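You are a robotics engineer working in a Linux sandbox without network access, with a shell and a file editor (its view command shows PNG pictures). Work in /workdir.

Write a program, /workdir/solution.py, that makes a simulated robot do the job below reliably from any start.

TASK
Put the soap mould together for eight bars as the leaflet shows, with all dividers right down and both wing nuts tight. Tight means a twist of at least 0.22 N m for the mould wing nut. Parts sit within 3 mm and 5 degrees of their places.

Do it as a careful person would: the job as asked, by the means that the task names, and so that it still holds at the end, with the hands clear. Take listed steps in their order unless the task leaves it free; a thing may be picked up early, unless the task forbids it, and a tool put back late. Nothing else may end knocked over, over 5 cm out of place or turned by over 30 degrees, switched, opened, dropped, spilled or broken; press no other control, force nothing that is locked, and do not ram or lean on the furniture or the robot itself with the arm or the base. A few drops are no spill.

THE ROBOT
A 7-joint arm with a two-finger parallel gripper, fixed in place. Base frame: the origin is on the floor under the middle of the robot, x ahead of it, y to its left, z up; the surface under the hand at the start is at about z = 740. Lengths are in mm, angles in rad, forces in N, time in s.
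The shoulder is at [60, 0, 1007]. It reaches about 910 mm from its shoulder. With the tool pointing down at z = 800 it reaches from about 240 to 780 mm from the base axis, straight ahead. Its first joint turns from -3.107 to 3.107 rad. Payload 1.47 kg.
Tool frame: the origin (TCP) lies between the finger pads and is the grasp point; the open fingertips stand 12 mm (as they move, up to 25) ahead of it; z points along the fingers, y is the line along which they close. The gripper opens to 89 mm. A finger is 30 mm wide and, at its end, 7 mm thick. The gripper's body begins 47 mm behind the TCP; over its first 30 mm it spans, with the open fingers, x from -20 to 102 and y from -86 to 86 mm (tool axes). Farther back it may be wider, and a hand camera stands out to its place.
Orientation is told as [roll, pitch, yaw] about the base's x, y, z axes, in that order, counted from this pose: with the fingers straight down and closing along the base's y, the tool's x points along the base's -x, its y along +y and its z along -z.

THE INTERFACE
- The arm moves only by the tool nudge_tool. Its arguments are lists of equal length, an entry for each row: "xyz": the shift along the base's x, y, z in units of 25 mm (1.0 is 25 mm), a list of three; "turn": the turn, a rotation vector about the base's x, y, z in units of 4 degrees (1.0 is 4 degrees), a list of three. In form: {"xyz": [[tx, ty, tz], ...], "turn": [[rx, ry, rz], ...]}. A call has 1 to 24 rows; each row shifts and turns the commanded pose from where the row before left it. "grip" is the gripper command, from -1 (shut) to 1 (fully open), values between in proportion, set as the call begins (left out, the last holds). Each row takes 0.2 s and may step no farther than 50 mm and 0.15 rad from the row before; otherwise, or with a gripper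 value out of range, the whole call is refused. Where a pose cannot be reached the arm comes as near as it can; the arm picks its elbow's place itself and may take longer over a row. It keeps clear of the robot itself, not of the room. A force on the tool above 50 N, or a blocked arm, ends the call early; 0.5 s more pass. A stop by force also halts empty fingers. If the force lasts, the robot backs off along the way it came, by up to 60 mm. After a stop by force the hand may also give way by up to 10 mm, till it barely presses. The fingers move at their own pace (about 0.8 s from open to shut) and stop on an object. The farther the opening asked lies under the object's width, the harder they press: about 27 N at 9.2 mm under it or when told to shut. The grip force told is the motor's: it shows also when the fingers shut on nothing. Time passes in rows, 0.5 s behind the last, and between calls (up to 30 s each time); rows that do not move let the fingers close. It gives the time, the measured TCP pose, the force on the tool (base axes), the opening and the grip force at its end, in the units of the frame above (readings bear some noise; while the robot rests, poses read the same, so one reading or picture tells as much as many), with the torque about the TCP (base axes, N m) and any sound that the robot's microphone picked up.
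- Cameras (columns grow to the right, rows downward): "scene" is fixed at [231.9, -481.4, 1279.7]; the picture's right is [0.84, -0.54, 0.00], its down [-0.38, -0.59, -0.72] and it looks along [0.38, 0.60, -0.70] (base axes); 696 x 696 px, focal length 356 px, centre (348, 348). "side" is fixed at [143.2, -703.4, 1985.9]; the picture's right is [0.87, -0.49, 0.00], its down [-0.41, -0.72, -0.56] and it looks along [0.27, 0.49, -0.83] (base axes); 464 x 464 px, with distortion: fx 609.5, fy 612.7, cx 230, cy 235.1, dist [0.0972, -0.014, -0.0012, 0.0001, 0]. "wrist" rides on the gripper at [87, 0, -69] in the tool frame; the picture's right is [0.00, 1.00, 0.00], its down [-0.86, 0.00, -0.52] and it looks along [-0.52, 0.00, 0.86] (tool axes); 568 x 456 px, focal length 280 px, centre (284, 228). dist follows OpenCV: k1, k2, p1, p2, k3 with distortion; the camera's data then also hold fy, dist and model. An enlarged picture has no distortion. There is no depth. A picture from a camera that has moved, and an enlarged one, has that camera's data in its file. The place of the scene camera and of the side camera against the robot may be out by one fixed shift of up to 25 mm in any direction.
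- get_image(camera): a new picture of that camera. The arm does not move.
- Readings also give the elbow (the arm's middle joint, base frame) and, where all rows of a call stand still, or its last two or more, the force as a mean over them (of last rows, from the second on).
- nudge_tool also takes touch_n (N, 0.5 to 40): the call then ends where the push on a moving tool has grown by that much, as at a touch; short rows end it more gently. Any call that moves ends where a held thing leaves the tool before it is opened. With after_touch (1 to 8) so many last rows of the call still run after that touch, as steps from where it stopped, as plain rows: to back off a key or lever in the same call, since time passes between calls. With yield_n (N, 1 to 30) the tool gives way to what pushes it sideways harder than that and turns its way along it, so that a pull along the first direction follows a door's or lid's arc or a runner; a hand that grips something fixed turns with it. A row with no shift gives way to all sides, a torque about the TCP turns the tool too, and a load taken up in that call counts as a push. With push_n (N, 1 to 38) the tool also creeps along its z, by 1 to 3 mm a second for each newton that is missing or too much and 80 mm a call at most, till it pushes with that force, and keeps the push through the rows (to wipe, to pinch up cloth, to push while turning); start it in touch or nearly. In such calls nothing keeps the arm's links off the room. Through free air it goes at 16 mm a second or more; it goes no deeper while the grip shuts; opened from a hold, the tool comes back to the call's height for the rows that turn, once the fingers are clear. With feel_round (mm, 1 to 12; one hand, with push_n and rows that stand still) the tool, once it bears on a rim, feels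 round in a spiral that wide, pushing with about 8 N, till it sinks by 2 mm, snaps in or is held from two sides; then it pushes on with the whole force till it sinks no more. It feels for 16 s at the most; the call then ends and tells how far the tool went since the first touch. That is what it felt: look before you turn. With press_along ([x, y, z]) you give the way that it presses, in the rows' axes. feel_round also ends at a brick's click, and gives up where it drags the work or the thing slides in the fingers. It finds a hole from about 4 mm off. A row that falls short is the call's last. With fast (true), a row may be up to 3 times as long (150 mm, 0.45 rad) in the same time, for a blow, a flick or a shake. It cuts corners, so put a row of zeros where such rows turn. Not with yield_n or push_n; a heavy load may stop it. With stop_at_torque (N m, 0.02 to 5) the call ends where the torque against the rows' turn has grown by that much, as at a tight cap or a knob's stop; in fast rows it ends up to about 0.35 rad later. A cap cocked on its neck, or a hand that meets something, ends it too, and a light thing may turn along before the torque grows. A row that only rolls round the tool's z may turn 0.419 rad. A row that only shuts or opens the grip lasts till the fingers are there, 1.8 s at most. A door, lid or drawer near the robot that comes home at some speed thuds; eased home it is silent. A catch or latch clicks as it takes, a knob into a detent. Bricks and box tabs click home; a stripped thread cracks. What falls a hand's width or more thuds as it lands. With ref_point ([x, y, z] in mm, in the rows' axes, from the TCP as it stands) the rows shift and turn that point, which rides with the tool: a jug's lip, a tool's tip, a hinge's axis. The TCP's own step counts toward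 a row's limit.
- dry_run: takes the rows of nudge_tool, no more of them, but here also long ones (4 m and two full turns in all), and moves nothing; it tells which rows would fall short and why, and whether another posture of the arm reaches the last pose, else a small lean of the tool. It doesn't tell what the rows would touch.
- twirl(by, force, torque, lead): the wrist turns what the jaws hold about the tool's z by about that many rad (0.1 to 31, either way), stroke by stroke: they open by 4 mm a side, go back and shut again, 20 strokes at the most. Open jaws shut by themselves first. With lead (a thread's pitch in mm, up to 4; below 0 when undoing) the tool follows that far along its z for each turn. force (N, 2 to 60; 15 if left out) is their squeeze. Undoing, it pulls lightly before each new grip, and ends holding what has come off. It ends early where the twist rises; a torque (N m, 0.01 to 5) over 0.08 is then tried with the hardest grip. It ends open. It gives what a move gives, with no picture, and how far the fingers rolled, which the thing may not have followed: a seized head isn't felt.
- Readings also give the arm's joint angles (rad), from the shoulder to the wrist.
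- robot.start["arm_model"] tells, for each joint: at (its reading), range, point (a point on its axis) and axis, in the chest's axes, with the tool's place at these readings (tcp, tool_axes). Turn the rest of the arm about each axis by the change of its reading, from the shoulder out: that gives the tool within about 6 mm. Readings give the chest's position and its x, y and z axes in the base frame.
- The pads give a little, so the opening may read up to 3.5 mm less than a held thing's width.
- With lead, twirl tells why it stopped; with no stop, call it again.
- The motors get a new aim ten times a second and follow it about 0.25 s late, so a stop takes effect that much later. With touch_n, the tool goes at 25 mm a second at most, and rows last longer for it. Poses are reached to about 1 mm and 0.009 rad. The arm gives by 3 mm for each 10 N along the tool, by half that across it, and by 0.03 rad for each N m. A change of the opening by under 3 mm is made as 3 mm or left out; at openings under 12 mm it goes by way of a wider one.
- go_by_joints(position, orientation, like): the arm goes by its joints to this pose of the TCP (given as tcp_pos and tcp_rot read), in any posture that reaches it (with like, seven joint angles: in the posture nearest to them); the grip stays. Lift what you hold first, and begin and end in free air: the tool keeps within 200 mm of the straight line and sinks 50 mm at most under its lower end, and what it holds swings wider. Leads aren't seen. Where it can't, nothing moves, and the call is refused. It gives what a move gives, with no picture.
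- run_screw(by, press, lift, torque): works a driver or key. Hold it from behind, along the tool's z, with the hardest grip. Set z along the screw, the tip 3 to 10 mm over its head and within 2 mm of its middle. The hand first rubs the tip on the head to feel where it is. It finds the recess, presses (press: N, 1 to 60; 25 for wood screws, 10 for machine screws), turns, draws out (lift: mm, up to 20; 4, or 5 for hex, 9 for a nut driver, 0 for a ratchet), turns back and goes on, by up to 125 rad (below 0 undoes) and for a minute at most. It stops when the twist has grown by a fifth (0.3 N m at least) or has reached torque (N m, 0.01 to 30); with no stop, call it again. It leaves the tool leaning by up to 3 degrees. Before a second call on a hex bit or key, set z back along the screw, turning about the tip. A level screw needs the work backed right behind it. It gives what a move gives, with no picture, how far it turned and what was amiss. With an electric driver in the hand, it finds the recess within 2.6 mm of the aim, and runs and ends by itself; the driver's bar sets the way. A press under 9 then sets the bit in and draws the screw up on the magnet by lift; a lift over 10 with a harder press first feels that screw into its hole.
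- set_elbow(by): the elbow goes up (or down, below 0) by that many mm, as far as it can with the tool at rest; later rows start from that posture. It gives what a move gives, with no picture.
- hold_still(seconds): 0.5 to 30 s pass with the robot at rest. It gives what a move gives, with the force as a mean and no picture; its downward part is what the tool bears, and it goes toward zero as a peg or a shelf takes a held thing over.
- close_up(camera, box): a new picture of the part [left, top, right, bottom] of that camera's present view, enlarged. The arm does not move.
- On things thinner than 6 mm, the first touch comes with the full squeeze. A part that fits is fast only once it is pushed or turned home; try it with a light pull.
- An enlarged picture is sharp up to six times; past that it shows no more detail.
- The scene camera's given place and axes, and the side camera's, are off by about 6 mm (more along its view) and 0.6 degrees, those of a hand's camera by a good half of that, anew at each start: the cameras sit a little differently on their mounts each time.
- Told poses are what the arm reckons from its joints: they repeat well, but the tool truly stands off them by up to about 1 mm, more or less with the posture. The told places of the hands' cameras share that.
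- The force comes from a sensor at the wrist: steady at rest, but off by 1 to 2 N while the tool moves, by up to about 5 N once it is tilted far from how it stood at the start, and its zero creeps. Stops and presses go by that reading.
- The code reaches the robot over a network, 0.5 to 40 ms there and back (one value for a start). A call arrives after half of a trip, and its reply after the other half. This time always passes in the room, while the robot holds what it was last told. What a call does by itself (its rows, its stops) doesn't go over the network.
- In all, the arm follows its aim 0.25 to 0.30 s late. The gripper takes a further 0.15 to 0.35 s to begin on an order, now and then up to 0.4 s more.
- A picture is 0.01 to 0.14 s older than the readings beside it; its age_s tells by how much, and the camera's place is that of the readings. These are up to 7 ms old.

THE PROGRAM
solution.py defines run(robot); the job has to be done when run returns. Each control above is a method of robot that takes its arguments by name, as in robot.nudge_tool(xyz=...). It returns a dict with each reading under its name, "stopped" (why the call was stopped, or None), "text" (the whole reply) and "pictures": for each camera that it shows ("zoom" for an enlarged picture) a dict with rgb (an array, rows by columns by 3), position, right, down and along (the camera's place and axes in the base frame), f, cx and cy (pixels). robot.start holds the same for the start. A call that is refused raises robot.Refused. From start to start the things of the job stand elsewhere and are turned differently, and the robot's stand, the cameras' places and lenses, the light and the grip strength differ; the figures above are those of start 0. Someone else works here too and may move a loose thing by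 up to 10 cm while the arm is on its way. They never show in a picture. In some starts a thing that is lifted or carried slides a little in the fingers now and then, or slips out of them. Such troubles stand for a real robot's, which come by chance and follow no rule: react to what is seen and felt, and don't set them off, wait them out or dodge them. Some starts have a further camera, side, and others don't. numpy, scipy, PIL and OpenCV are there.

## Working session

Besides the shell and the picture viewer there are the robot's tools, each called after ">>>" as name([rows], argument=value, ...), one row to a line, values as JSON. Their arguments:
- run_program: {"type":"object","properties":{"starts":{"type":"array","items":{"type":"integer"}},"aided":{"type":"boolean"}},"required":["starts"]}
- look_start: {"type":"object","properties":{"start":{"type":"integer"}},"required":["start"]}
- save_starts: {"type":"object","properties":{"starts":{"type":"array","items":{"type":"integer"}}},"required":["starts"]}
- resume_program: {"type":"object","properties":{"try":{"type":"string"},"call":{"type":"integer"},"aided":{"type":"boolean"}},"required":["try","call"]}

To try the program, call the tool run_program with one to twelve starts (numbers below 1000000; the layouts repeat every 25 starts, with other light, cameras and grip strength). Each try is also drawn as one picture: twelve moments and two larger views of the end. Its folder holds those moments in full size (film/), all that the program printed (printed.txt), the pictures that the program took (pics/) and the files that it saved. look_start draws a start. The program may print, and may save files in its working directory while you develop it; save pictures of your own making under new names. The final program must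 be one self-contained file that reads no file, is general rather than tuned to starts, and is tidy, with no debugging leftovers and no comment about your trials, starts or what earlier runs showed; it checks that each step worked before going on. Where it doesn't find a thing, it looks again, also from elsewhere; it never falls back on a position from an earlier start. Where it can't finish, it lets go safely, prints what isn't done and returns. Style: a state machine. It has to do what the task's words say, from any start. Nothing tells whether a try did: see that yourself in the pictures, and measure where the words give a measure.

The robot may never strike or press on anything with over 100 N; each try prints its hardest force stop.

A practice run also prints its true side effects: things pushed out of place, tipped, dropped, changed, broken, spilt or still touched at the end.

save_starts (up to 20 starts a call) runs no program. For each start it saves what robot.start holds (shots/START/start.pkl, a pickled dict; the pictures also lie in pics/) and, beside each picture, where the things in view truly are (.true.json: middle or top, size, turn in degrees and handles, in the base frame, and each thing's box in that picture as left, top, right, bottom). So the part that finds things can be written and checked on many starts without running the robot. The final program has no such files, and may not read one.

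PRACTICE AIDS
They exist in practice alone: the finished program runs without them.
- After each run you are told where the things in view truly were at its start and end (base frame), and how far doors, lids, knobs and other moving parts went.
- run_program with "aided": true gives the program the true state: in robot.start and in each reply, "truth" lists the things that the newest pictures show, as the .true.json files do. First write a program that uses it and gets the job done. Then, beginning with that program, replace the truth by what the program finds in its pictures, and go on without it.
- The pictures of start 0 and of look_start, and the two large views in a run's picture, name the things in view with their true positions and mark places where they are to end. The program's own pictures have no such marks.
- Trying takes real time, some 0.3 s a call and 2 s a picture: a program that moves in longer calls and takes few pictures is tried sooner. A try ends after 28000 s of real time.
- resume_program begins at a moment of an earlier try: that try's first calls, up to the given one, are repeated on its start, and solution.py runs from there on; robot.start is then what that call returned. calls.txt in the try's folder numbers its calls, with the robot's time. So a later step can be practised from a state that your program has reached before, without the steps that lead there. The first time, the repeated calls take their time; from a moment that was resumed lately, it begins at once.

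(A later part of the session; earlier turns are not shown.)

```bash
cd /workdir && cat src/a_geometry.py src/b_shapes.py src/c_fit.py
```

```text
"""Puts the eight-bar soap mould together, step by step as its leaflet shows.

Lengths are in mm, angles in rad, forces in N. A pose is a 4 x 4 matrix. The frame of a
board-like part has its origin in the middle of its top face, x along it and z up.
"""
import itertools
import math
from dataclasses import dataclass, field

import cv2
import numpy as np
from scipy import ndimage, optimize
from scipy.spatial.transform import Rotation

DEG = math.pi / 180
EX, EY, EZ = np.eye(3)


# ---------------------------------------------------------------- poses

def rot(vector):
    return Rotation.from_rotvec(np.asarray(vector, float)).as_matrix()


def rot_vector(matrix):
    return Rotation.from_matrix(matrix).as_rotvec()


def pose(position=(0, 0, 0), axes=None):
    result = np.eye(4)
    result[:3, 3] = position
    if axes is not None:
        result[:3, :3] = axes
    return result


def flat_pose(x, y, z, yaw=0.0):
    return pose((x, y, z), rot(EZ * yaw))


def shift(x=0.0, y=0.0, z=0.0):
    return pose((x, y, z))


def spin(vector):
    return pose(axes=rot(vector))


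def inv(frame):
    return pose(-frame[:3, :3].T @ frame[:3, 3], frame[:3, :3].T)


def apply(frame, points):
    return np.asarray(points, float) @ frame[:3, :3].T + frame[:3, 3]


def yaw_of(frame):
    return math.atan2(frame[1, 0], frame[0, 0])


def wrap(angle, period=2 * math.pi):
    return (angle + period / 2) % period - period / 2


def norm(vector):
    return float(np.linalg.norm(vector))


def unit(vectors):
    vectors = np.asarray(vectors, float)
    return vectors / (np.linalg.norm(vectors, axis=-1, keepdims=True) + 1e-12)


def gap(one, other):
    """Distance and angle between two poses."""
    return norm(one[:3, 3] - other[:3, 3]), norm(rot_vector(one[:3, :3] @ other[:3, :3].T))


def blend(one, other, share):
    turn = rot_vector(other[:3, :3] @ one[:3, :3].T)
    return pose(one[:3, 3] + share * (other[:3, 3] - one[:3, 3]), rot(share * turn) @ one[:3, :3])


def box(x0, x1, y0, y1, z0, z1):
    return np.sort(np.array([[x0, y0, z0], [x1, y1, z1]], float), axis=0)


def corners(bounds):
    return np.array(list(itertools.product(*bounds.T)))


# ---------------------------------------------------------------- shapes of the parts

class Shape:
    """A board with box-shaped cut-outs: its solid boxes and points along its outer edges."""

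    def __init__(self, name, colour, size, cuts=(), extras=(), top=0.0):
        self.name, self.colour, self.size = name, colour, np.array(size, float)
        length, width, height = size
        self.bounds = box(-length / 2, length / 2, -width / 2, width / 2, top - height, top)
        self.solids = [self.bounds]
        for cut in cuts:
            self.solids = [rest for solid in self.solids for rest in self._without(solid, cut)]
        self._sample_edges()
        self.solids = np.array(self.solids + list(extras))

    @staticmethod
    def _without(solid, cut):
        if np.any(cut[0] >= solid[1]) or np.any(cut[1] <= solid[0]):
            return [solid]
        pieces, core = [], solid.copy()
        for axis, end in itertools.product((2, 1, 0), (0, 1)):
            if core[0, axis] < cut[end, axis] < core[1, axis]:
                piece = core.copy()
                piece[1 - end, axis] = core[end, axis] = cut[end, axis]
                pieces.append(piece)
        return pieces

    def _filled(self, point):
        return any(np.all(point > solid[0]) and np.all(point < solid[1]) for solid in self.solids)

    def _sample_edges(self):
        """Edge points with their direction, the normals of both faces and the length they stand for."""
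        marks = [np.unique([solid[:, axis] for solid in self.solids]) for axis in range(3)]
        samples = []
        for along, first, second in ((0, 1, 2), (1, 2, 0), (2, 0, 1)):
            way, one, two = np.eye(3)[[along, first, second]]
            for p, q in itertools.product(marks[first], marks[second]):
                for start, stop in zip(marks[along], marks[along][1:]):
                    middle = way * (start + stop) / 2 + one * p + two * q
                    filled = [(a, b) for a in (-1, 1) for b in (-1, 1)
                              if self._filled(middle + 0.01 * (a * one + b * two))]
                    if len(filled) != 1 or stop - start < 3:
                        continue
                    span = stop - start - 2.4
                    count = max(3, int(span / 3))
                    for offset in (np.arange(count) + 0.5) / count - 0.5:
                        samples.append((middle + way * span * offset, way,
                                        -filled[0][0] * one, -filled[0][1] * two))
        self.points, self.ways, self.face_a, self.face_b = map(np.array, zip(*samples))

    def add_hole(self, radius):
        """Adds the rim of a round hole in the middle of the top face."""
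        angles = np.linspace(0, 2 * math.pi, 20, endpoint=False)
        out = np.c_[np.cos(angles), np.sin(angles), 0 * angles]
        self.points = np.r_[self.points, radius * out]
        self.ways = np.r_[self.ways, np.cross(EZ, out)]
        self.face_a = np.r_[self.face_a, np.tile(EZ, (len(out), 1))]
        self.face_b = np.r_[self.face_b, -out]
        return self


TABLE_Z = 740.0
BASE_HEIGHT = 21.0
GROOVE_Y, GROOVE_DEPTH = 67.0, 6.0
WALL_HEIGHT = 50.0
END_X = 107.8
CROSS_X = (-52.0, 0.0, 52.0)
STUD_X, STUD_HEIGHT = 122.0, 72.0
BAR_THICKNESS = 12.0

BASE = Shape("base", "dull wood", (292, 184, BASE_HEIGHT),
             [box(-134.6, 134.6, y - 7.6, y + 7.6, -GROOVE_DEPTH, 1) for y in (-GROOVE_Y, GROOVE_Y)],
             [box(x - 3, x + 3, -3, 3, 0, STUD_HEIGHT) for x in (-STUD_X, STUD_X)])
SIDE = Shape("long side", "wood", (268, 14, 56),
             [box(x - 6.6, x + 6.6, 2, 8, -57, 1) for x in (-END_X, END_X)]
             + [box(x - 2.6, x + 2.6, 2, 8, -57, 1) for x in CROSS_X])
END = Shape("short end", "wood", (129, 12, 50), [box(-2.6, 2.6, 2, 7, -51, 1)])
LONG_DIVIDER = Shape("long divider", "white", (210, 4, 50),
                     [box(x - 2.6, x + 2.6, -3, 3, -25.5, 1) for x in CROSS_X])
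CROSS_DIVIDER = Shape("cross divider", "white", (129, 4, 50), [box(-2.6, 2.6, -3, 3, -51, -24.5)])
BAR = Shape("clamp bar", "teal", (172, 24, 20),
            [box(-75, 75, -13, 13, -21, -BAR_THICKNESS)]).add_hole(3.9)
HUB_RADIUS, HUB_HEIGHT, WING_SPAN, TIP_HEIGHT = 7.8, 9.5, 34.0, 13.2
NUT = Shape("wing nut", "brass", (WING_SPAN, 2 * HUB_RADIUS, 18.6), top=18.6)
WING_OUTLINE = ((6, 2.4), (12.1, 4.1), (17, 11), (17, 15.4), (14, 18.6), (10.2, 17.6), (5.8, 9.6))
NUT_PIECES = [np.array([(HUB_RADIUS * math.cos(a), HUB_RADIUS * math.sin(a), z)
                        for a in np.arange(0, 360, 15) * DEG for z in (0, HUB_HEIGHT)])] + [
    np.array([(side * x, y, z) for x, z in WING_OUTLINE for y in (-1.4, 1.4)]) for side in (-1, 1)]
LEAFLET, LEAFLET_LEAN = Shape("leaflet", "white", (430, 30, 305)), 28 * DEG


@dataclass(eq=False)
class Body:
    """A thing and its pose: in the room, on the body that carries it, or in the tool frame while it is held."""
    shape: Shape
    pose: np.ndarray
    held: bool = False
    carrier: "Body" = None

    @property
    def frame(self):
        return self.carrier.frame @ self.pose if self.carrier else self.pose


def fingertip_reach(opening):
    """How far the fingertips stand ahead of the TCP; the fingers swing on links."""
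    return math.sqrt(55 ** 2 - (opening / 2 - 9.5) ** 2) - 30.0


def finger_boxes(opening):
    """Fingers and their links in the tool frame."""
    tip, half = fingertip_reach(opening), opening / 2
    pieces = ((15.5, 7, 0, 39), (9, 13, 9, 39), (15, 19, 39, 52), (13, 35, 50, 62), (13, 51, 59, 95))
    return np.array([box(-x, x, side * half, side * (half + y), tip - z0, tip - z1)
                     for side in (-1, 1) for x, y, z0, z1 in pieces])


HAND_BOXES = np.array([box(-25, 25, -52, 52, -90, -47), box(-37, 37, -52, 52, -150, -90),
                       box(-56, -30, -16, 16, -117, -80), box(37, 80, -6, 6, -125, -90),
                       box(74, 108, -15, 15, -97, -64), box(-42, 42, -52, 52, -300, -150)])


# ---------------------------------------------------------------- pictures and edge fitting

KEY_CHANNEL = {"wood": (1.0, 0.2, -0.35), "dull wood": (1.3, 0.0, -0.8), "white": (0.2, 0.3, 0.5),
               "teal": (-1.2, 0.9, 0.7)}
EDGE_GLOW = 0.4


class View:
    """One picture of the wrist camera, with the pose of the tool."""

    def __init__(self, picture, tool, opening):
        self.f, self.cx, self.cy = picture["f"], picture["cx"], picture["cy"]
        rgb = np.asarray(picture["rgb"], np.float32)
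        if picture.get("dist") is not None:
            given = np.array([[self.f, 0, self.cx - 0.5], [0, picture.get("fy", self.f), self.cy - 0.5], [0, 0, 1]])
            ideal = given.copy()
            ideal[1, 1] = self.f
            rgb = cv2.undistort(rgb, given, np.array(picture["dist"], float), None, ideal)
        self.rgb = rgb
        self.height, self.width = rgb.shape[:2]
        self.tool, self.opening = tool, opening
        self._keys = {}

    def key(self, colour):
        """The picture in the one channel that shows a part's lit face best."""
        if colour not in self._keys:
            self._keys[colour] = cv2.GaussianBlur(self.rgb @ np.float32(KEY_CHANNEL[colour]), (0, 0), 0.7)
        return self._keys[colour]

    def pixels(self, in_camera):
        depth = np.maximum(in_camera[..., 2:], 1e-3)
        return self.f * in_camera[..., :2] / depth + (self.cx - 0.5, self.cy - 0.5)

    def inside(self, pixels, margin=0):
        return np.all((pixels > margin) & (pixels < (self.width - 1 - margin, self.height - 1 - margin)), axis=-1)

    def frame_of(self, body):
        return self.tool @ body.pose if body.held else body.frame


def hidden(points, eye, frame, solids):
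    """Which of the points have one of the boxes (given in `frame`) between them and the eye."""
    local = inv(frame)
    start = apply(local, eye)
    ray = apply(local, points) - start
    ray[np.abs(ray) < 1e-9] = 1e-9
    cuts = (solids - start)[None] / ray[:, None, None]
    enter, leave = cuts.min(axis=2).max(axis=2), cuts.max(axis=2).min(axis=2)
    return np.any((enter < leave) & (enter < 1) & (leave > 0), axis=1)


def sample(image, pixels):
    pixels = np.float32(pixels)
    return cv2.remap(image, pixels[..., 0], pixels[..., 1], cv2.INTER_LINEAR, borderMode=cv2.BORDER_REPLICATE)


def nudged(frame, change):
    return frame @ pose(change[:3], rot(change[3:]))


def change_between(frame, other):
    step = inv(frame) @ other
    return np.r_[step[:3, 3], rot_vector(step[:3, :3])]


def slack(x, y, z, roll, pitch, yaw):
    """How far a pose may be off along and round its own axes (mm and degrees)."""
    return np.array([x, y, z, roll * DEG, pitch * DEG, yaw * DEG])


@dataclass
class Match:
    """How well a body's edges were found: of those in sight, how many and what share."""
    seen: int = 0
    found: int = 0

    @property
    def share(self):
        return self.found / max(self.seen, 1)


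class Eye:
    """The wrist camera: fits the edges of known shapes to its pictures."""

    def __init__(self, picture, tool):
        axes = np.array([picture["right"], picture["down"], picture["along"]], float).T
        self.mount = inv(tool) @ pose(picture["position"], Rotation.from_matrix(axes).as_matrix())

    def camera(self, view):
        return view.tool @ self.mount

    def project(self, view, points):
        return view.pixels(apply(inv(self.camera(view)), points))

    def on_level(self, view, pixels, z):
        """Where the rays through the pixels meet the height z."""
        camera = self.camera(view)
        pixels = np.asarray(pixels, float)
        rays = np.concatenate([(pixels - (view.cx - 0.5, view.cy - 0.5)) / view.f,
                               np.ones(pixels.shape[:-1] + (1,))], axis=-1) @ camera[:3, :3].T
        return camera[:3, 3] + rays * (z - camera[2, 3]) / rays[..., 2:]

    def edges_in_sight(self, view, camera, body, others):
        """Edge points of the body's upward faces that the camera sees, and the way out of the face there."""
        frame, shape = view.frame_of(body), body.shape
        axes, eye = frame[:3, :3], camera[:3, 3]
        a_is_up = shape.face_a @ axes[2] > shape.face_b @ axes[2]
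        lit = np.where(a_is_up[:, None], shape.face_a, shape.face_b) @ axes.T
        out = np.where(a_is_up[:, None], shape.face_b, shape.face_a) @ axes.T
        points = apply(frame, shape.points)
        level = np.abs(np.sum(lit * (points - apply(frame, shape.bounds.mean(axis=0))), axis=1))
        outermost = level > np.abs(lit @ axes) @ shape.size / 2 - 0.1
        keep = (lit[:, 2] > 0.7) & outermost & (np.sum(lit * unit(eye - points), axis=1) > 0.15)
        in_camera = apply(inv(camera), points)
        keep &= (in_camera[:, 2] > 20) & view.inside(view.pixels(in_camera), 4)
        index = np.flatnonzero(keep)
        blockers = [(view.frame_of(other), other.shape.solids) for other in others if other is not body]
        blockers.append((view.tool, finger_boxes(view.opening) + box(-1, 1, -0.3, 0.3, -1, 1)))
        for step in (-1.0, 1.2):
            for blocker in blockers + [(frame, shape.solids)]:
                if len(index):
                    index = index[~hidden(points[index] + 0.3 * lit[index] + step * out[index], eye, *blocker)]
        return points[index], shape.ways[index] @ axes.T, out[index]

    def measure(self, view, camera, body, others, reach):
        """Looks across each edge, `reach` mm to either side, for the step from the lit face to its surroundings."""
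        points, ways, out = self.edges_in_sight(view, camera, body, others)
        if not len(points):
            return None
        to_camera = inv(camera)
        in_camera = apply(to_camera, points)
        pixels = view.pixels(in_camera)
        along = unit(view.pixels(apply(to_camera, points + 0.5 * ways)) - pixels)
        across = along[:, ::-1] * (1, -1)
        outward = np.sum(across * (view.pixels(apply(to_camera, points + 0.5 * out)) - pixels), axis=1)
        across *= np.sign(outward)[:, None]
        scale = view.f / in_camera[:, 2]
        span = np.maximum(reach * scale, 2.0)
        steps = np.arange(-math.ceil(span.max()) - 2, math.ceil(span.max()) + 2.1, 0.5)
        line = pixels[:, None] + across[:, None] * steps[None, :, None]
        image = view.key(body.shape.colour)
        profile = sum(sample(image, line + along[:, None] * side) for side in (-0.8, 0, 0.8)) / 3
        fall = np.zeros_like(profile)
        fall[:, 2:-2] = (profile[:, :-4] - profile[:, 4:]) / 2
        peak = (fall >= np.roll(fall, 1, 1)) & (fall > np.roll(fall, -1, 1)) & (np.abs(steps) <= span[:, None])
        merit = np.where(peak, np.sqrt(np.maximum(fall, 0)) * np.exp(-0.5 * (steps / span[:, None]) ** 2), 0)
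        best = np.clip(merit.argmax(axis=1), 1, len(steps) - 2)
        before, at, after = (fall[np.arange(len(best)), best + k] for k in (-1, 0, 1))
        offset = steps[best] + 0.25 * (before - after) / np.minimum(before - 2 * at + after, -1e-6)
        strength = np.where(merit.max(axis=1) > 0, np.clip((at - 1.5) / 5, 0, 1), 0)
        slope = np.c_[across, -np.sum(across * in_camera[:, :2], axis=1) / in_camera[:, 2]] * scale[:, None]
        return points, in_camera, slope, np.where(strength > 0, offset, 0), strength, scale, 2 * np.abs(outward)

    def fit(self, views, free, others=(), reaches=(3, 1.5, 0.8, 0.6), mount_slack=None):
        """Moves the bodies in `free` (each with its slack) onto their edges in the views.

        With `mount_slack` the camera's seat on the hand is fitted too. Gives a Match for each body.
        """
        bodies = list(free)
        everything = bodies + [body for body in others if body not in free]
        first_view = len(bodies) + 1
        drift = slack(0.25, 0.25, 0.25, 0.03, 0.03, 0.03) if len(views) > 1 else np.full(6, 1e-6)
        slacks = np.concatenate([free[body] for body in bodies]
                                + [np.full(6, 1e-6) if mount_slack is None else mount_slack] + [drift] * len(views))
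        priors = [body.pose.copy() for body in bodies] + [self.mount.copy()] + [np.eye(4)] * len(views)
        state = [frame.copy() for frame in priors]
        matches = {}
        for reach in reaches:
            rows, offsets, weights, scales, owners = [], [], [], [], []
            for v, view in enumerate(views):
                camera = view.tool @ state[len(bodies)] @ state[first_view + v]
                for b, body in enumerate(bodies):
                    measured = self.measure(view, camera, body, everything, reach)
                    if measured is None:
                        continue
                    points, in_camera, slope, offset, strength, scale, widening = measured
                    by_camera = -np.c_[slope, np.cross(in_camera, slope)]
                    row = np.zeros((len(points), len(state), 6))
                    for mover in {body, body.carrier} & set(bodies):
                        frame = view.frame_of(mover)
                        in_body = slope @ camera[:3, :3].T @ frame[:3, :3]
                        row[:, bodies.index(mover)] = np.c_[in_body, np.cross(apply(inv(frame), points), in_body)]
                    row[:, len(bodies)] = by_camera
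                    row[:, first_view + v] = 0 if body.held else by_camera
                    glow = np.outer(EDGE_GLOW * np.hypot(1, 0.4 * widening), np.eye(len(bodies))[b])
                    rows.append(np.c_[row.reshape(len(points), -1) * slacks, glow])
                    offsets.append(offset)
                    weights.append(strength)
                    scales.append(scale)
                    owners.append(np.full(len(points), b))
            if not rows:
                return {body: Match() for body in bodies}
            rows, offsets, weights, scales, owners = map(np.concatenate, (rows, offsets, weights, scales, owners))
            so_far = np.concatenate([change_between(*pair) for pair in zip(priors, state)]) / slacks
            so_far, noise, rest = np.r_[so_far, np.zeros(len(bodies))], np.hypot(0.35, 0.15 * scales), offsets
            for tolerance in (1.0, 0.7, 0.5, 0.35, 0.25, 0.25):
                limit = np.maximum(tolerance * reach * scales, 1.2 * noise)
                weight = weights / (1 + (rest / limit) ** 2) ** 2 / (2 * noise) ** 2
                step = np.linalg.solve(rows.T @ (rows * weight[:, None]) + np.eye(len(so_far)),
                                       rows.T @ (weight * offsets) - so_far)
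                rest = offsets - rows @ step
            changes = (step[:len(slacks)] * slacks).reshape(-1, 6)
            state = [nudged(frame, change) for frame, change in zip(state, changes)]
            good = (weights > 0.15) & (np.abs(rest) < 2.5 * noise)
            for b, body in enumerate(bodies):
                body.pose = state[b]
                matches[body] = Match(int(np.sum(owners == b)), int(np.sum(good & (owners == b))))
        if mount_slack is not None:
            self.mount = state[len(bodies)]
        return matches
```

```bash
cd /workdir && cat src/d_find.py src/d_nut.py src/e_arm.py
```

```text
# ---------------------------------------------------------------- finding things on the table

def outline_mask(eye, view, frame, solids, grow=0):
    """The pixels that the boxes cover."""
    mask = np.zeros((view.height, view.width), np.uint8)
    to_camera = inv(eye.camera(view)) @ frame
    for solid in solids:
        points = apply(to_camera, corners(solid + box(-grow, grow, -grow, grow, -grow, grow)))
        if points[:, 2].max() > 10:
            points[:, 2] = np.maximum(points[:, 2], 10)
            cv2.fillConvexPoly(mask, cv2.convexHull(np.int32(np.round(view.pixels(points)))), 1)
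    return mask > 0


def balanced(view):
    """The picture in units of its commonest colour, which from above is that of the table."""
    return view.rgb / np.maximum(np.median(view.rgb[::3, ::3].reshape(-1, 3), axis=0), 1)


class Chart:
    """Several views laid over each other on a level grid; rows run along x, columns along y."""

    def __init__(self, eye, views, area, cell):
        self.eye, self.views, self.cell = eye, views, cell
        self.origin = area[0, :2]
        self.grid = np.stack(np.meshgrid(*(np.arange(*area[:, k], cell) for k in (0, 1)), indexing="ij"), axis=-1)
        self.colours = [balanced(view) for view in views]
        self.clear = [~outline_mask(eye, view, view.tool, np.r_[finger_boxes(view.opening), HAND_BOXES[:1]], 3)
                      for view in views]

    def layers(self, z, images, masks=None):
        """Each view's image at the height z, with the cells that the view covers."""
        points = np.concatenate([self.grid, np.full(self.grid.shape[:2] + (1,), z)], axis=-1)
        for view, image, mask in zip(self.views, images, masks or self.clear):
            pixels = self.eye.project(view, points)
            yield sample(image, pixels), view.inside(pixels, 2) & (sample(np.float32(mask), pixels) > 0.99)

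    def agreed(self, z, images, masks=None):
        """The least value that any view shows in each cell; NaN where none shows it."""
        return np.fmin.reduce([np.where(valid, layer, np.nan) for layer, valid in self.layers(z, images, masks)])

    def slopes(self, z, colour):
        """The mean, capped gradient of a key channel; only edges at the height z add up."""
        total, count = np.zeros(self.grid.shape, np.float32), np.zeros(self.grid.shape[:2], np.float32)
        for layer, valid in self.layers(z, [image @ np.float32(KEY_CHANNEL[colour]) for image in self.colours]):
            slope = np.stack(np.gradient(cv2.GaussianBlur(layer, (0, 0), 0.8), self.cell), axis=-1)
            total += slope / (np.linalg.norm(slope, axis=-1, keepdims=True) + 0.05) * valid[..., None]
            count += valid
        return total / np.maximum(count, 1)[..., None]

    def turned(self, slopes, yaw):
        """The gradient across the direction yaw on a grid whose columns run along it, and that grid's frame."""
        along, across = np.array([math.cos(yaw), math.sin(yaw)]), np.array([-math.sin(yaw), math.cos(yaw)])
        extent = np.array(slopes.shape[:2], float)
        columns, rows = int(np.abs(along) @ extent) + 1, int(np.abs(across) @ extent) + 1
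        first = extent / 2 - along * columns / 2 - across * rows / 2
        to_grid = np.c_[along, across, first]
        image = cv2.warpAffine(slopes @ np.float32(across), to_grid[::-1].copy(), (columns, rows),
                               flags=cv2.INTER_LINEAR | cv2.WARP_INVERSE_MAP)
        return image, lambda column, row: self.origin + self.cell * (to_grid @ (column, row, 1))

    def ribbons(self, z, colour, length, width, count=8):
        """The likeliest level rectangles of this size, as poses."""
        slopes = self.slopes(z, colour)
        half, run = max(1, round(width / 2 / self.cell)), round(length / self.cell)
        found = []
        for yaw in np.arange(0, math.pi, max(1.5 * DEG, 2.5 * self.cell / length)):
            image, place = self.turned(slopes, yaw)
            image = cv2.blur(image, (max(3, run // 12), 1))
            rising, falling = (cv2.dilate(sign * image, np.ones((3, 1), np.uint8)) for sign in (1, -1))
            ribbon = np.minimum(np.roll(rising, half, 0), np.roll(falling, -half, 0)).clip(0)
            beyond, overhang = cv2.blur(ribbon, (round(16 / self.cell), 1)), round((length / 2 + 14) / self.cell)
            halves = cv2.blur(ribbon, (run // 2, 1))
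            score = (np.minimum(np.roll(halves, run // 4, 1), np.roll(halves, -(run // 4), 1))
                     + cv2.blur(ribbon, (run, 1))
                     - np.maximum(np.roll(beyond, overhang, 1), np.roll(beyond, -overhang, 1))) / 2
            score = cv2.blur(score, (1, 3))
            for _ in range(count):
                _, best, _, (column, row) = cv2.minMaxLoc(score)
                if best < 0.1:
                    break
                found.append((best, flat_pose(*place(column, row), z, yaw)))
                score[max(0, row - half - 6):row + half + 7, max(0, column - run // 2):column + run // 2] = 0
        chosen = []
        for _, frame in sorted(found, key=lambda entry: -entry[0]):
            offsets = [np.abs(apply(inv(other), frame[:3, 3])[:2]) for other in chosen]
            if len(chosen) < count and not any(np.all(offset < (length / 2, width / 2 + 8)) for offset in offsets):
                chosen.append(frame)
        return chosen

    def colour_of(self, body):
        """The typical balanced colour along the middle of the body's upper face."""
        middle = body.shape.bounds.mean(axis=0)
        up = np.round(body.pose[2, :3]) * body.shape.size / 2
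        points = apply(body.pose, middle + up + np.outer(np.linspace(-0.4, 0.4, 24) * body.shape.size[0], EX))
        seen = []
        for view, image, mask in zip(self.views, self.colours, self.clear):
            pixels = self.eye.project(view, points)
            valid = view.inside(pixels, 2) & (sample(np.float32(mask), pixels[None])[0] > 0.99)
            seen += list(sample(image, pixels[None])[0][valid])
        return np.median(seen, axis=0) if seen else np.ones(3)

    def leaflet(self):
        """The leaflet as a slanted slab, found by its long, bright lower edge; None where it is not seen."""
        slopes = self.slopes(TABLE_Z, "white") * (np.linalg.norm(self.grid, axis=-1, keepdims=True) > 600)
        run, best = round(LEAFLET.size[0] / self.cell), (0.25, None)
        for yaw in np.arange(-135, -45, 1.0) * DEG:
            image, place = self.turned(slopes, yaw)
            image = cv2.dilate(image, np.ones((3, 1), np.uint8))
            pieces = cv2.blur(image, (run // 5, 1))
            score = np.min([np.roll(pieces, k * run // 5, 1) for k in range(-2, 3)], axis=0)
            _, value, _, cell = cv2.minMaxLoc((score + cv2.blur(image, (run, 1)) * (score > 0.1)) / 2)
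            if value > best[0]:
                best = value, flat_pose(*place(*cell), TABLE_Z, yaw)
        if best[1] is None:
            return None
        return Body(LEAFLET, best[1] @ spin(-EX * LEAFLET_LEAN) @ shift(0, LEAFLET.size[1] / 2, LEAFLET.size[2]))


def has_colour(name, rgb):
    red, green, blue = rgb
    if name == "teal":
        return blue > 1.15 * red
    if name == "white":
        return green > 1.25 and 0.9 < red / blue < 1.16
    return red > 1.1 and red > 1.08 * blue and green > blue


def grooves_to_the_left(eye, views, body):
    """Above zero where the dark notches of a side or an end lie on its +y edge, as its shape has them."""
    spots = (-END_X, *CROSS_X, END_X) if body.shape is SIDE else (0.0,)
    inset, evidence = body.shape.size[1] / 2 - 1.7, 0.0
    for view, x, side in itertools.product(views, spots, (-1, 1)):
        points = apply(view.frame_of(body), [(x + dx, side * inset, 0) for dx in (0, -13, 13)])
        pixels, eye_place = eye.project(view, points), eye.camera(view)[:3, 3]
        if np.all(view.inside(pixels, 2)) and not np.any(hidden(points, eye_place, view.tool, finger_boxes(view.opening))):
            notch, *beside = sample(view.key("wood"), pixels[None])[0]
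            evidence += side * max(0.0, 1 - notch / max(min(beside), 1)) * view.f / norm(points[0] - eye_place)
    return evidence


HALF_TURN = spin(EZ * math.pi)
STANDING = slack(8, 4, 3, 0.3, 1.5, 2)


def find_boards(chart, shape, heights, others=(), count=6):
    """Standing boards of this shape that the views bear out, the surest first."""
    eye, found = chart.eye, []
    for z in heights:
        for frame in chart.ribbons(z, shape.colour, *shape.size[:2], count):
            body = Body(shape, frame)
            reaches = (8, 5, 3, 2) if shape is BASE else (4, 3, 2, 2)
            match = eye.fit(chart.views, {body: STANDING}, others, reaches)[body]
            if match.seen > 40 and match.share > 0.6 and has_colour(shape.colour, chart.colour_of(body)):
                found.append((match.share, body))
    chosen = []
    for _, body in sorted(found, key=lambda entry: -entry[0]):
        if not any(overlap(body, other) for other in chosen + list(others)):
            if shape in (SIDE, END) and grooves_to_the_left(eye, chart.views, body) < 0:
                body.pose = body.pose @ HALF_TURN
            chosen.append(body)
    return chosen


def overlap(body, other):
    """Whether a good part of the body lies inside the other one."""
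    spine = body.shape.bounds.mean(axis=0) + np.outer(np.linspace(-0.5, 0.5, 21) * body.shape.size[0], EX)
    points = apply(inv(other.pose) @ body.pose, spine)
    low, high = other.shape.bounds + box(-4, 4, -4, 4, -4, 4)
    return np.mean(np.all((points > low) & (points < high), axis=1)) > 0.3


# ---------------------------------------------------------------- the wing nuts in pictures

LYING = spin(EX * math.pi / 2)
NUT_MIDDLE = np.array([0, 0, NUT.size[2] / 2])


def brass(view, grey):
    """From 0 to 1, how surely each pixel is brass; `grey` is the table's colour in this light."""
    red, green, blue = np.moveaxis(cv2.GaussianBlur(view.rgb, (0, 0), 1.0) * (grey.mean() / grey), -1, 0)
    return np.clip(((green - blue) / (red + green + blue + 30) - 0.05) / 0.05, 0, 1)


def set_down(frame, level):
    """The nut's pose, raised or lowered until it rests on the level."""
    return shift(z=level - apply(frame, np.concatenate(NUT_PIECES))[:, 2].min()) @ frame


class NutOutline:
    """Compares the outline of a nut at some pose with the brass in a few enlarged views."""
    SHRINK = 6

    def __init__(self, eye, views, grey, others):
        self.eye, self.views, self.targets, self.valid = eye, views, [], []
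        for view in views:
            covered = outline_mask(eye, view, view.tool, finger_boxes(view.opening + 0.6))
            for body in others:
                if "wood" in body.shape.colour:
                    covered |= outline_mask(eye, view, body.frame, body.shape.bounds[None], 1) & ~np.any(
                        [outline_mask(eye, view, bar.frame, bar.shape.bounds[None], -1.5)
                         for bar in others if bar.shape is BAR] + [np.zeros_like(covered)], axis=0)
            metal = brass(view, grey)
            glare = (metal < 0.9) & (view.rgb[..., 1] > 215)
            self.valid.append(np.float32(~covered & ~glare))
            self.targets.append(self.coarse(metal * self.valid[-1]))

    def coarse(self, image):
        small = cv2.resize(image, None, fx=1 / self.SHRINK, fy=1 / self.SHRINK, interpolation=cv2.INTER_AREA)
        return cv2.GaussianBlur(small, (0, 0), 1.0)

    def drawn(self, nut):
        for view, valid in zip(self.views, self.valid):
            image = np.zeros(valid.shape, np.uint8)
            for piece in NUT_PIECES:
                pixels = self.eye.project(view, apply(view.frame_of(nut), piece)).clip(-4000, 4000)
                cv2.fillConvexPoly(image, cv2.convexHull(np.int32(np.round(16 * pixels))), 255, cv2.LINE_AA, 4)
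            yield self.coarse(image * valid / 255)

    def agreement(self, nut):
        """The share that the drawn outline and the brass next to it have in common."""
        common = either = 1e-6
        for image, target in zip(self.drawn(nut), self.targets):
            target = target * cv2.dilate(np.uint8(image > 0.3), np.ones((13, 13), np.uint8))
            common, either = common + np.minimum(image, target).sum(), either + np.maximum(image, target).sum()
        return common / either * (either > 30)

    def fit(self, nut, freedom, level=None):
        """Moves the nut onto the brass, within `freedom`; with `level` it stays at rest on that height."""
        start = nut.pose @ shift(*NUT_MIDDLE)

        def errors(change):
            nut.pose = nudged(start, change * freedom) @ shift(*-NUT_MIDDLE)
            if level is not None:
                nut.pose = set_down(nut.pose, level)
            return np.concatenate([0.5 * change] + [(image - target).ravel()
                                                    for image, target in zip(self.drawn(nut), self.targets)])

        def slopes(change):
            steps = np.diag(np.minimum(slack(0.25, 0.25, 0.25, 1.5, 1.5, 1.5) / freedom, 1))
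            return np.array([(errors(change + step) - errors(change - step)) / (2 * step.sum()) for step in steps]).T

        errors(optimize.least_squares(errors, np.zeros(6), slopes, xtol=0.01, ftol=0.002, max_nfev=14).x)
        return self.agreement(nut)

    def search(self, nut, level):
        """Tries the nut lying and standing, turned every way, at the brass nearest to its last known place."""
        labels, count = ndimage.label(self.targets[0] > 0.5)
        blobs = [np.argwhere(labels == k + 1) for k in range(count)]
        places = [self.eye.on_level(self.views[0], (blob.mean(axis=0)[::-1] + 0.5) * self.SHRINK, level + 8)
                  for blob in blobs if len(blob) > 25]
        if not places:
            return 0.0
        place = min(places, key=lambda point: norm(point - apply(nut.pose, NUT_MIDDLE)))
        trials = [Body(NUT, set_down(flat_pose(*place, yaw) @ attitude @ shift(*-NUT_MIDDLE), level))
                  for attitude, sweep in ((LYING, 360), (np.eye(4), 180)) for yaw in np.arange(0, sweep, 20) * DEG]
        trials = sorted(trials, key=self.agreement)[-3:]
        shares = [self.fit(trial, slack(4, 4, 4, 6, 12, 12), level) for trial in trials]
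        nut.pose = trials[int(np.argmax(shares))].pose
        return max(shares)


# ---------------------------------------------------------------- the arm

DOWN = np.diag([-1.0, 1.0, -1.0])
FULL_OPENING = 88.8
CAMERA_TILT = 31.1 * DEG


def tool_axes(yaw, pitch=0.0, roll=0.0):
    """Fingers down with the camera's side towards `yaw`; a positive pitch swings the fingertips that way."""
    return rot(EZ * (yaw + math.pi)) @ DOWN @ rot(EY * pitch) @ rot(EX * roll)


class Trouble(Exception):
    """A step did not go as planned."""


class Slipped(Trouble):
    """The held thing has left the fingers."""


class Arm:
    """Moves the tool along rows and keeps the newest readings."""

    def __init__(self, robot):
        self.robot = robot
        self.holding = False
        self.read(robot.start)
        self.aim = self.tool.copy()
        model = robot.start["arm_model"]
        chest = np.array(robot.start["chest position"], float)
        self.zero, self.limits = np.array(model["at"]), np.array(model["range"])
        self.pivots, self.hinges = np.array(model["point"]) + chest, unit(model["axis"])
        self.zero_tool = pose(np.array(model["tcp"]) + chest,
                              Rotation.from_matrix(np.array(model["tool_axes"]).T).as_matrix())
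        self.shoulder, elbow, wrist = self.pivots[[1, 3, 5]]
        self.length = norm(elbow - self.shoulder) + norm(wrist - elbow)
        in_tool = apply(inv(self.zero_tool), wrist)
        self.wrist_back, self.wrist_aside = -in_tool[2], norm(in_tool[:2])

    def read(self, reply):
        self.tool = pose(reply["tcp_pos"], Rotation.from_euler("xyz", reply["tcp_rot"]).as_matrix() @ DOWN)
        self.opening, self.joints = reply["opening"], np.array(reply["joint angles"])
        self.force, self.torque = np.array(reply["force"]), np.array(reply["wrist_torque"])
        self.text, self.stopped = reply["text"], reply["stopped"]

    # -- what the arm can do

    def spare_reach(self, tool):
        """By how much the arm is short of being stretched, or of being folded up, at this pose."""
        fingers = tool[:3, 2]
        to_wrist = tool[:3, 3] - self.wrist_back * fingers - self.shoulder
        along = to_wrist @ fingers
        stretch = math.hypot(along, norm(to_wrist - along * fingers) - self.wrist_aside)
        return min(self.length - stretch, stretch - 140, norm(to_wrist[:2]) - 150)

    def bearing(self, point):
        return math.atan2(point[1] - self.shoulder[1], point[0] - self.shoulder[0])

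    def heading(self, tool):
        """The hand's turn against the arm: 0 with the camera on the outer side; the wrist cannot pass pi."""
        upright = tool[:3, :3] @ tool_axes(self.bearing(tool[:3, 3])).T
        return math.atan2(upright[1, 0] - upright[0, 1], upright[0, 0] + upright[1, 1])

    def forward(self, joints):
        frame, pivots, hinges = np.eye(4), [], []
        for pivot, hinge, angle in zip(self.pivots, self.hinges, joints - self.zero):
            pivots.append(apply(frame, pivot))
            hinges.append(frame[:3, :3] @ hinge)
            frame = frame @ shift(*pivot) @ spin(hinge * angle) @ shift(*-pivot)
        return frame @ self.zero_tool, np.array(pivots), np.array(hinges)

    def easy_posture(self, tool):
        """Joint angles for the pose, with the elbow up over the line from shoulder to hand."""
        joints = np.array([self.bearing(tool[:3, 3]), 0.1, 0, 1.9, 0, 1.2, -self.heading(tool)])
        freedom = np.array([1, 1, 0.15, 1, 1, 1, 1])
        for _ in range(60):
            reached, pivots, hinges = self.forward(joints)
            error = np.r_[tool[:3, 3] - reached[:3, 3], 300 * rot_vector(tool[:3, :3] @ reached[:3, :3].T)]
            if norm(error) < 0.5:
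                break
            slope = np.r_[np.cross(hinges, reached[:3, 3] - pivots).T, 300 * hinges.T] * freedom
            step = freedom * (slope.T @ np.linalg.solve(slope @ slope.T + 50 * np.eye(6), error))
            joints = np.clip(joints + step * min(1, 0.4 / np.abs(step).max()), *self.limits.T)
        return joints

    # -- moving

    @staticmethod
    def rows(start, poses):
        pairs = list(zip([start] + poses, poses))
        return {"xyz": [((b[:3, 3] - a[:3, 3]) / 25).tolist() for a, b in pairs],
                "turn": [(rot_vector(b[:3, :3] @ a[:3, :3].T) / (4 * DEG)).tolist() for a, b in pairs]}

    def follow(self, poses, **options):
        """Sends one row for each pose. Gives False where the way was ended early."""
        for first in range(0, len(poses), 24):
            start, part = self.aim, poses[first:first + 24]
            self.read(self.robot.nudge_tool(**self.rows(start, part), **options))
            self.aim = part[-1].copy()
            if self.stopped:
                on_way = [blend(a, b, s) for a, b in zip([start] + part, part) for s in np.linspace(0, 1, 21)]
                nearest = min(on_way, key=lambda frame: np.dot(gap(frame, self.tool), (1, 100)))
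                self.aim = nearest if np.dot(gap(nearest, self.tool), (1, 100)) < 3 else self.tool.copy()
            if self.holding and self.opening < 1.2:
                raise Slipped("the fingers have shut on nothing")
            if self.stopped:
                return False
        return True

    def between(self, start, target, step=40.0, turn=0.12):
        distance, angle = gap(start, target)
        count = max(1, math.ceil(max(distance / step, angle / turn)))
        return [blend(start, target, (k + 1) / count) for k in range(count)]

    def line(self, *targets, step=40.0, turn=0.12, **options):
        poses = []
        for start, target in zip((self.aim,) + targets, targets):
            poses += self.between(start, target, step, turn)
        return self.follow(poses, **options)

    def polar(self, tool):
        """Bearing, distance and height of a pose, the hand's heading and its lean."""
        bearing, heading = self.bearing(tool[:3, 3]), self.heading(tool)
        lean = rot_vector(tool_axes(bearing + heading).T @ tool[:3, :3])
        return np.r_[bearing, norm(tool[:2, 3] - self.shoulder[:2]), tool[2, 3], heading, lean]

    def from_polar(self, values):
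        bearing, distance, height, heading = values[:4]
        position = self.shoulder[:2] + distance * np.array([math.cos(bearing), math.sin(bearing)])
        return pose(np.r_[position, height], tool_axes(bearing + heading) @ rot(values[4:]))

    def aloft(self, tool, height):
        """The pose raised to the height, and drawn in as far as the arm's reach asks."""
        values = self.polar(tool)
        values[2] = max(values[2], height)
        while self.spare_reach(self.from_polar(values)) < 6 and values[1] > 500:
            values[1] -= 2
        return values

    def travel(self, target, height):
        """Goes up to the height, round the shoulder at a middling distance, out again and down to the target."""
        first, last = self.aloft(self.aim, height), self.aloft(target, height)
        stations = [first, last]
        if abs(first[0] - last[0]) > 0.15 or abs(first[3] - last[3]) > 0.3:
            stations[1:1] = first.copy(), last.copy()
            for station in stations[1:3]:
                station[1] = np.clip(station[1], 340, 540)
        way = [self.from_polar(first)]
        for start, stop in zip(stations, stations[1:]):
            count = math.ceil(np.max(np.abs(stop - start) / (0.07, 40, 40, 0.12, 0.1, 0.1, 0.1)))
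            way += [self.from_polar(start + (stop - start) * (k + 1) / count) for k in range(count)]
        if not self.line(*way, step=48, turn=0.145):
            raise Trouble("the way was blocked: " + self.stopped)
        if abs(self.joints[2]) > 0.3:
            self.read(self.robot.set_elbow(by=100))
        if not self.line(target, step=20):
            raise Trouble("the way down was blocked: " + self.stopped)

    def settle(self, target, tolerance=0.4):
        """Goes to the pose and takes out what the readings show to be left over, sideways."""
        aim = target
        for _ in range(3):
            self.line(aim)
            error = target[:3, 3] - self.tool[:3, 3]
            if norm(error[:2]) < tolerance:
                break
            aim = shift(*np.clip(0.6 * error, -0.5, 0.5)) @ aim

    def lower(self, depth, force, step=1.0):
        """Goes straight down until it touches with this force; tells whether it did."""
        return not self.line(shift(z=-depth) @ self.aim, step=step, touch_n=force)

    def jump(self, target):
        """Goes by the joints, into the easy posture."""
        orientation = Rotation.from_matrix(target[:3, :3] @ DOWN).as_euler("xyz")
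        self.read(self.robot.go_by_joints(position=target[:3, 3].tolist(), orientation=orientation.tolist(),
                                          like=self.easy_posture(target).tolist()))
        self.aim = self.tool.copy() if self.stopped else target.copy()

    def grip(self, opening):
        self.follow([self.aim], grip=float(np.clip(2 * opening / FULL_OPENING - 1, -1, 1)))

    def rest(self, seconds=0.5):
        self.read(self.robot.hold_still(seconds=seconds))

    def look(self, window=None):
        """A picture of the wrist camera, or an enlarged one of a window of it."""
        if window is None:
            picture = self.robot.get_image(camera="wrist")["pictures"]["wrist"]
        else:
            picture = self.robot.close_up(camera="wrist", box=[int(edge) for edge in window])["pictures"]["zoom"]
        return View(picture, self.tool.copy(), self.opening)
```

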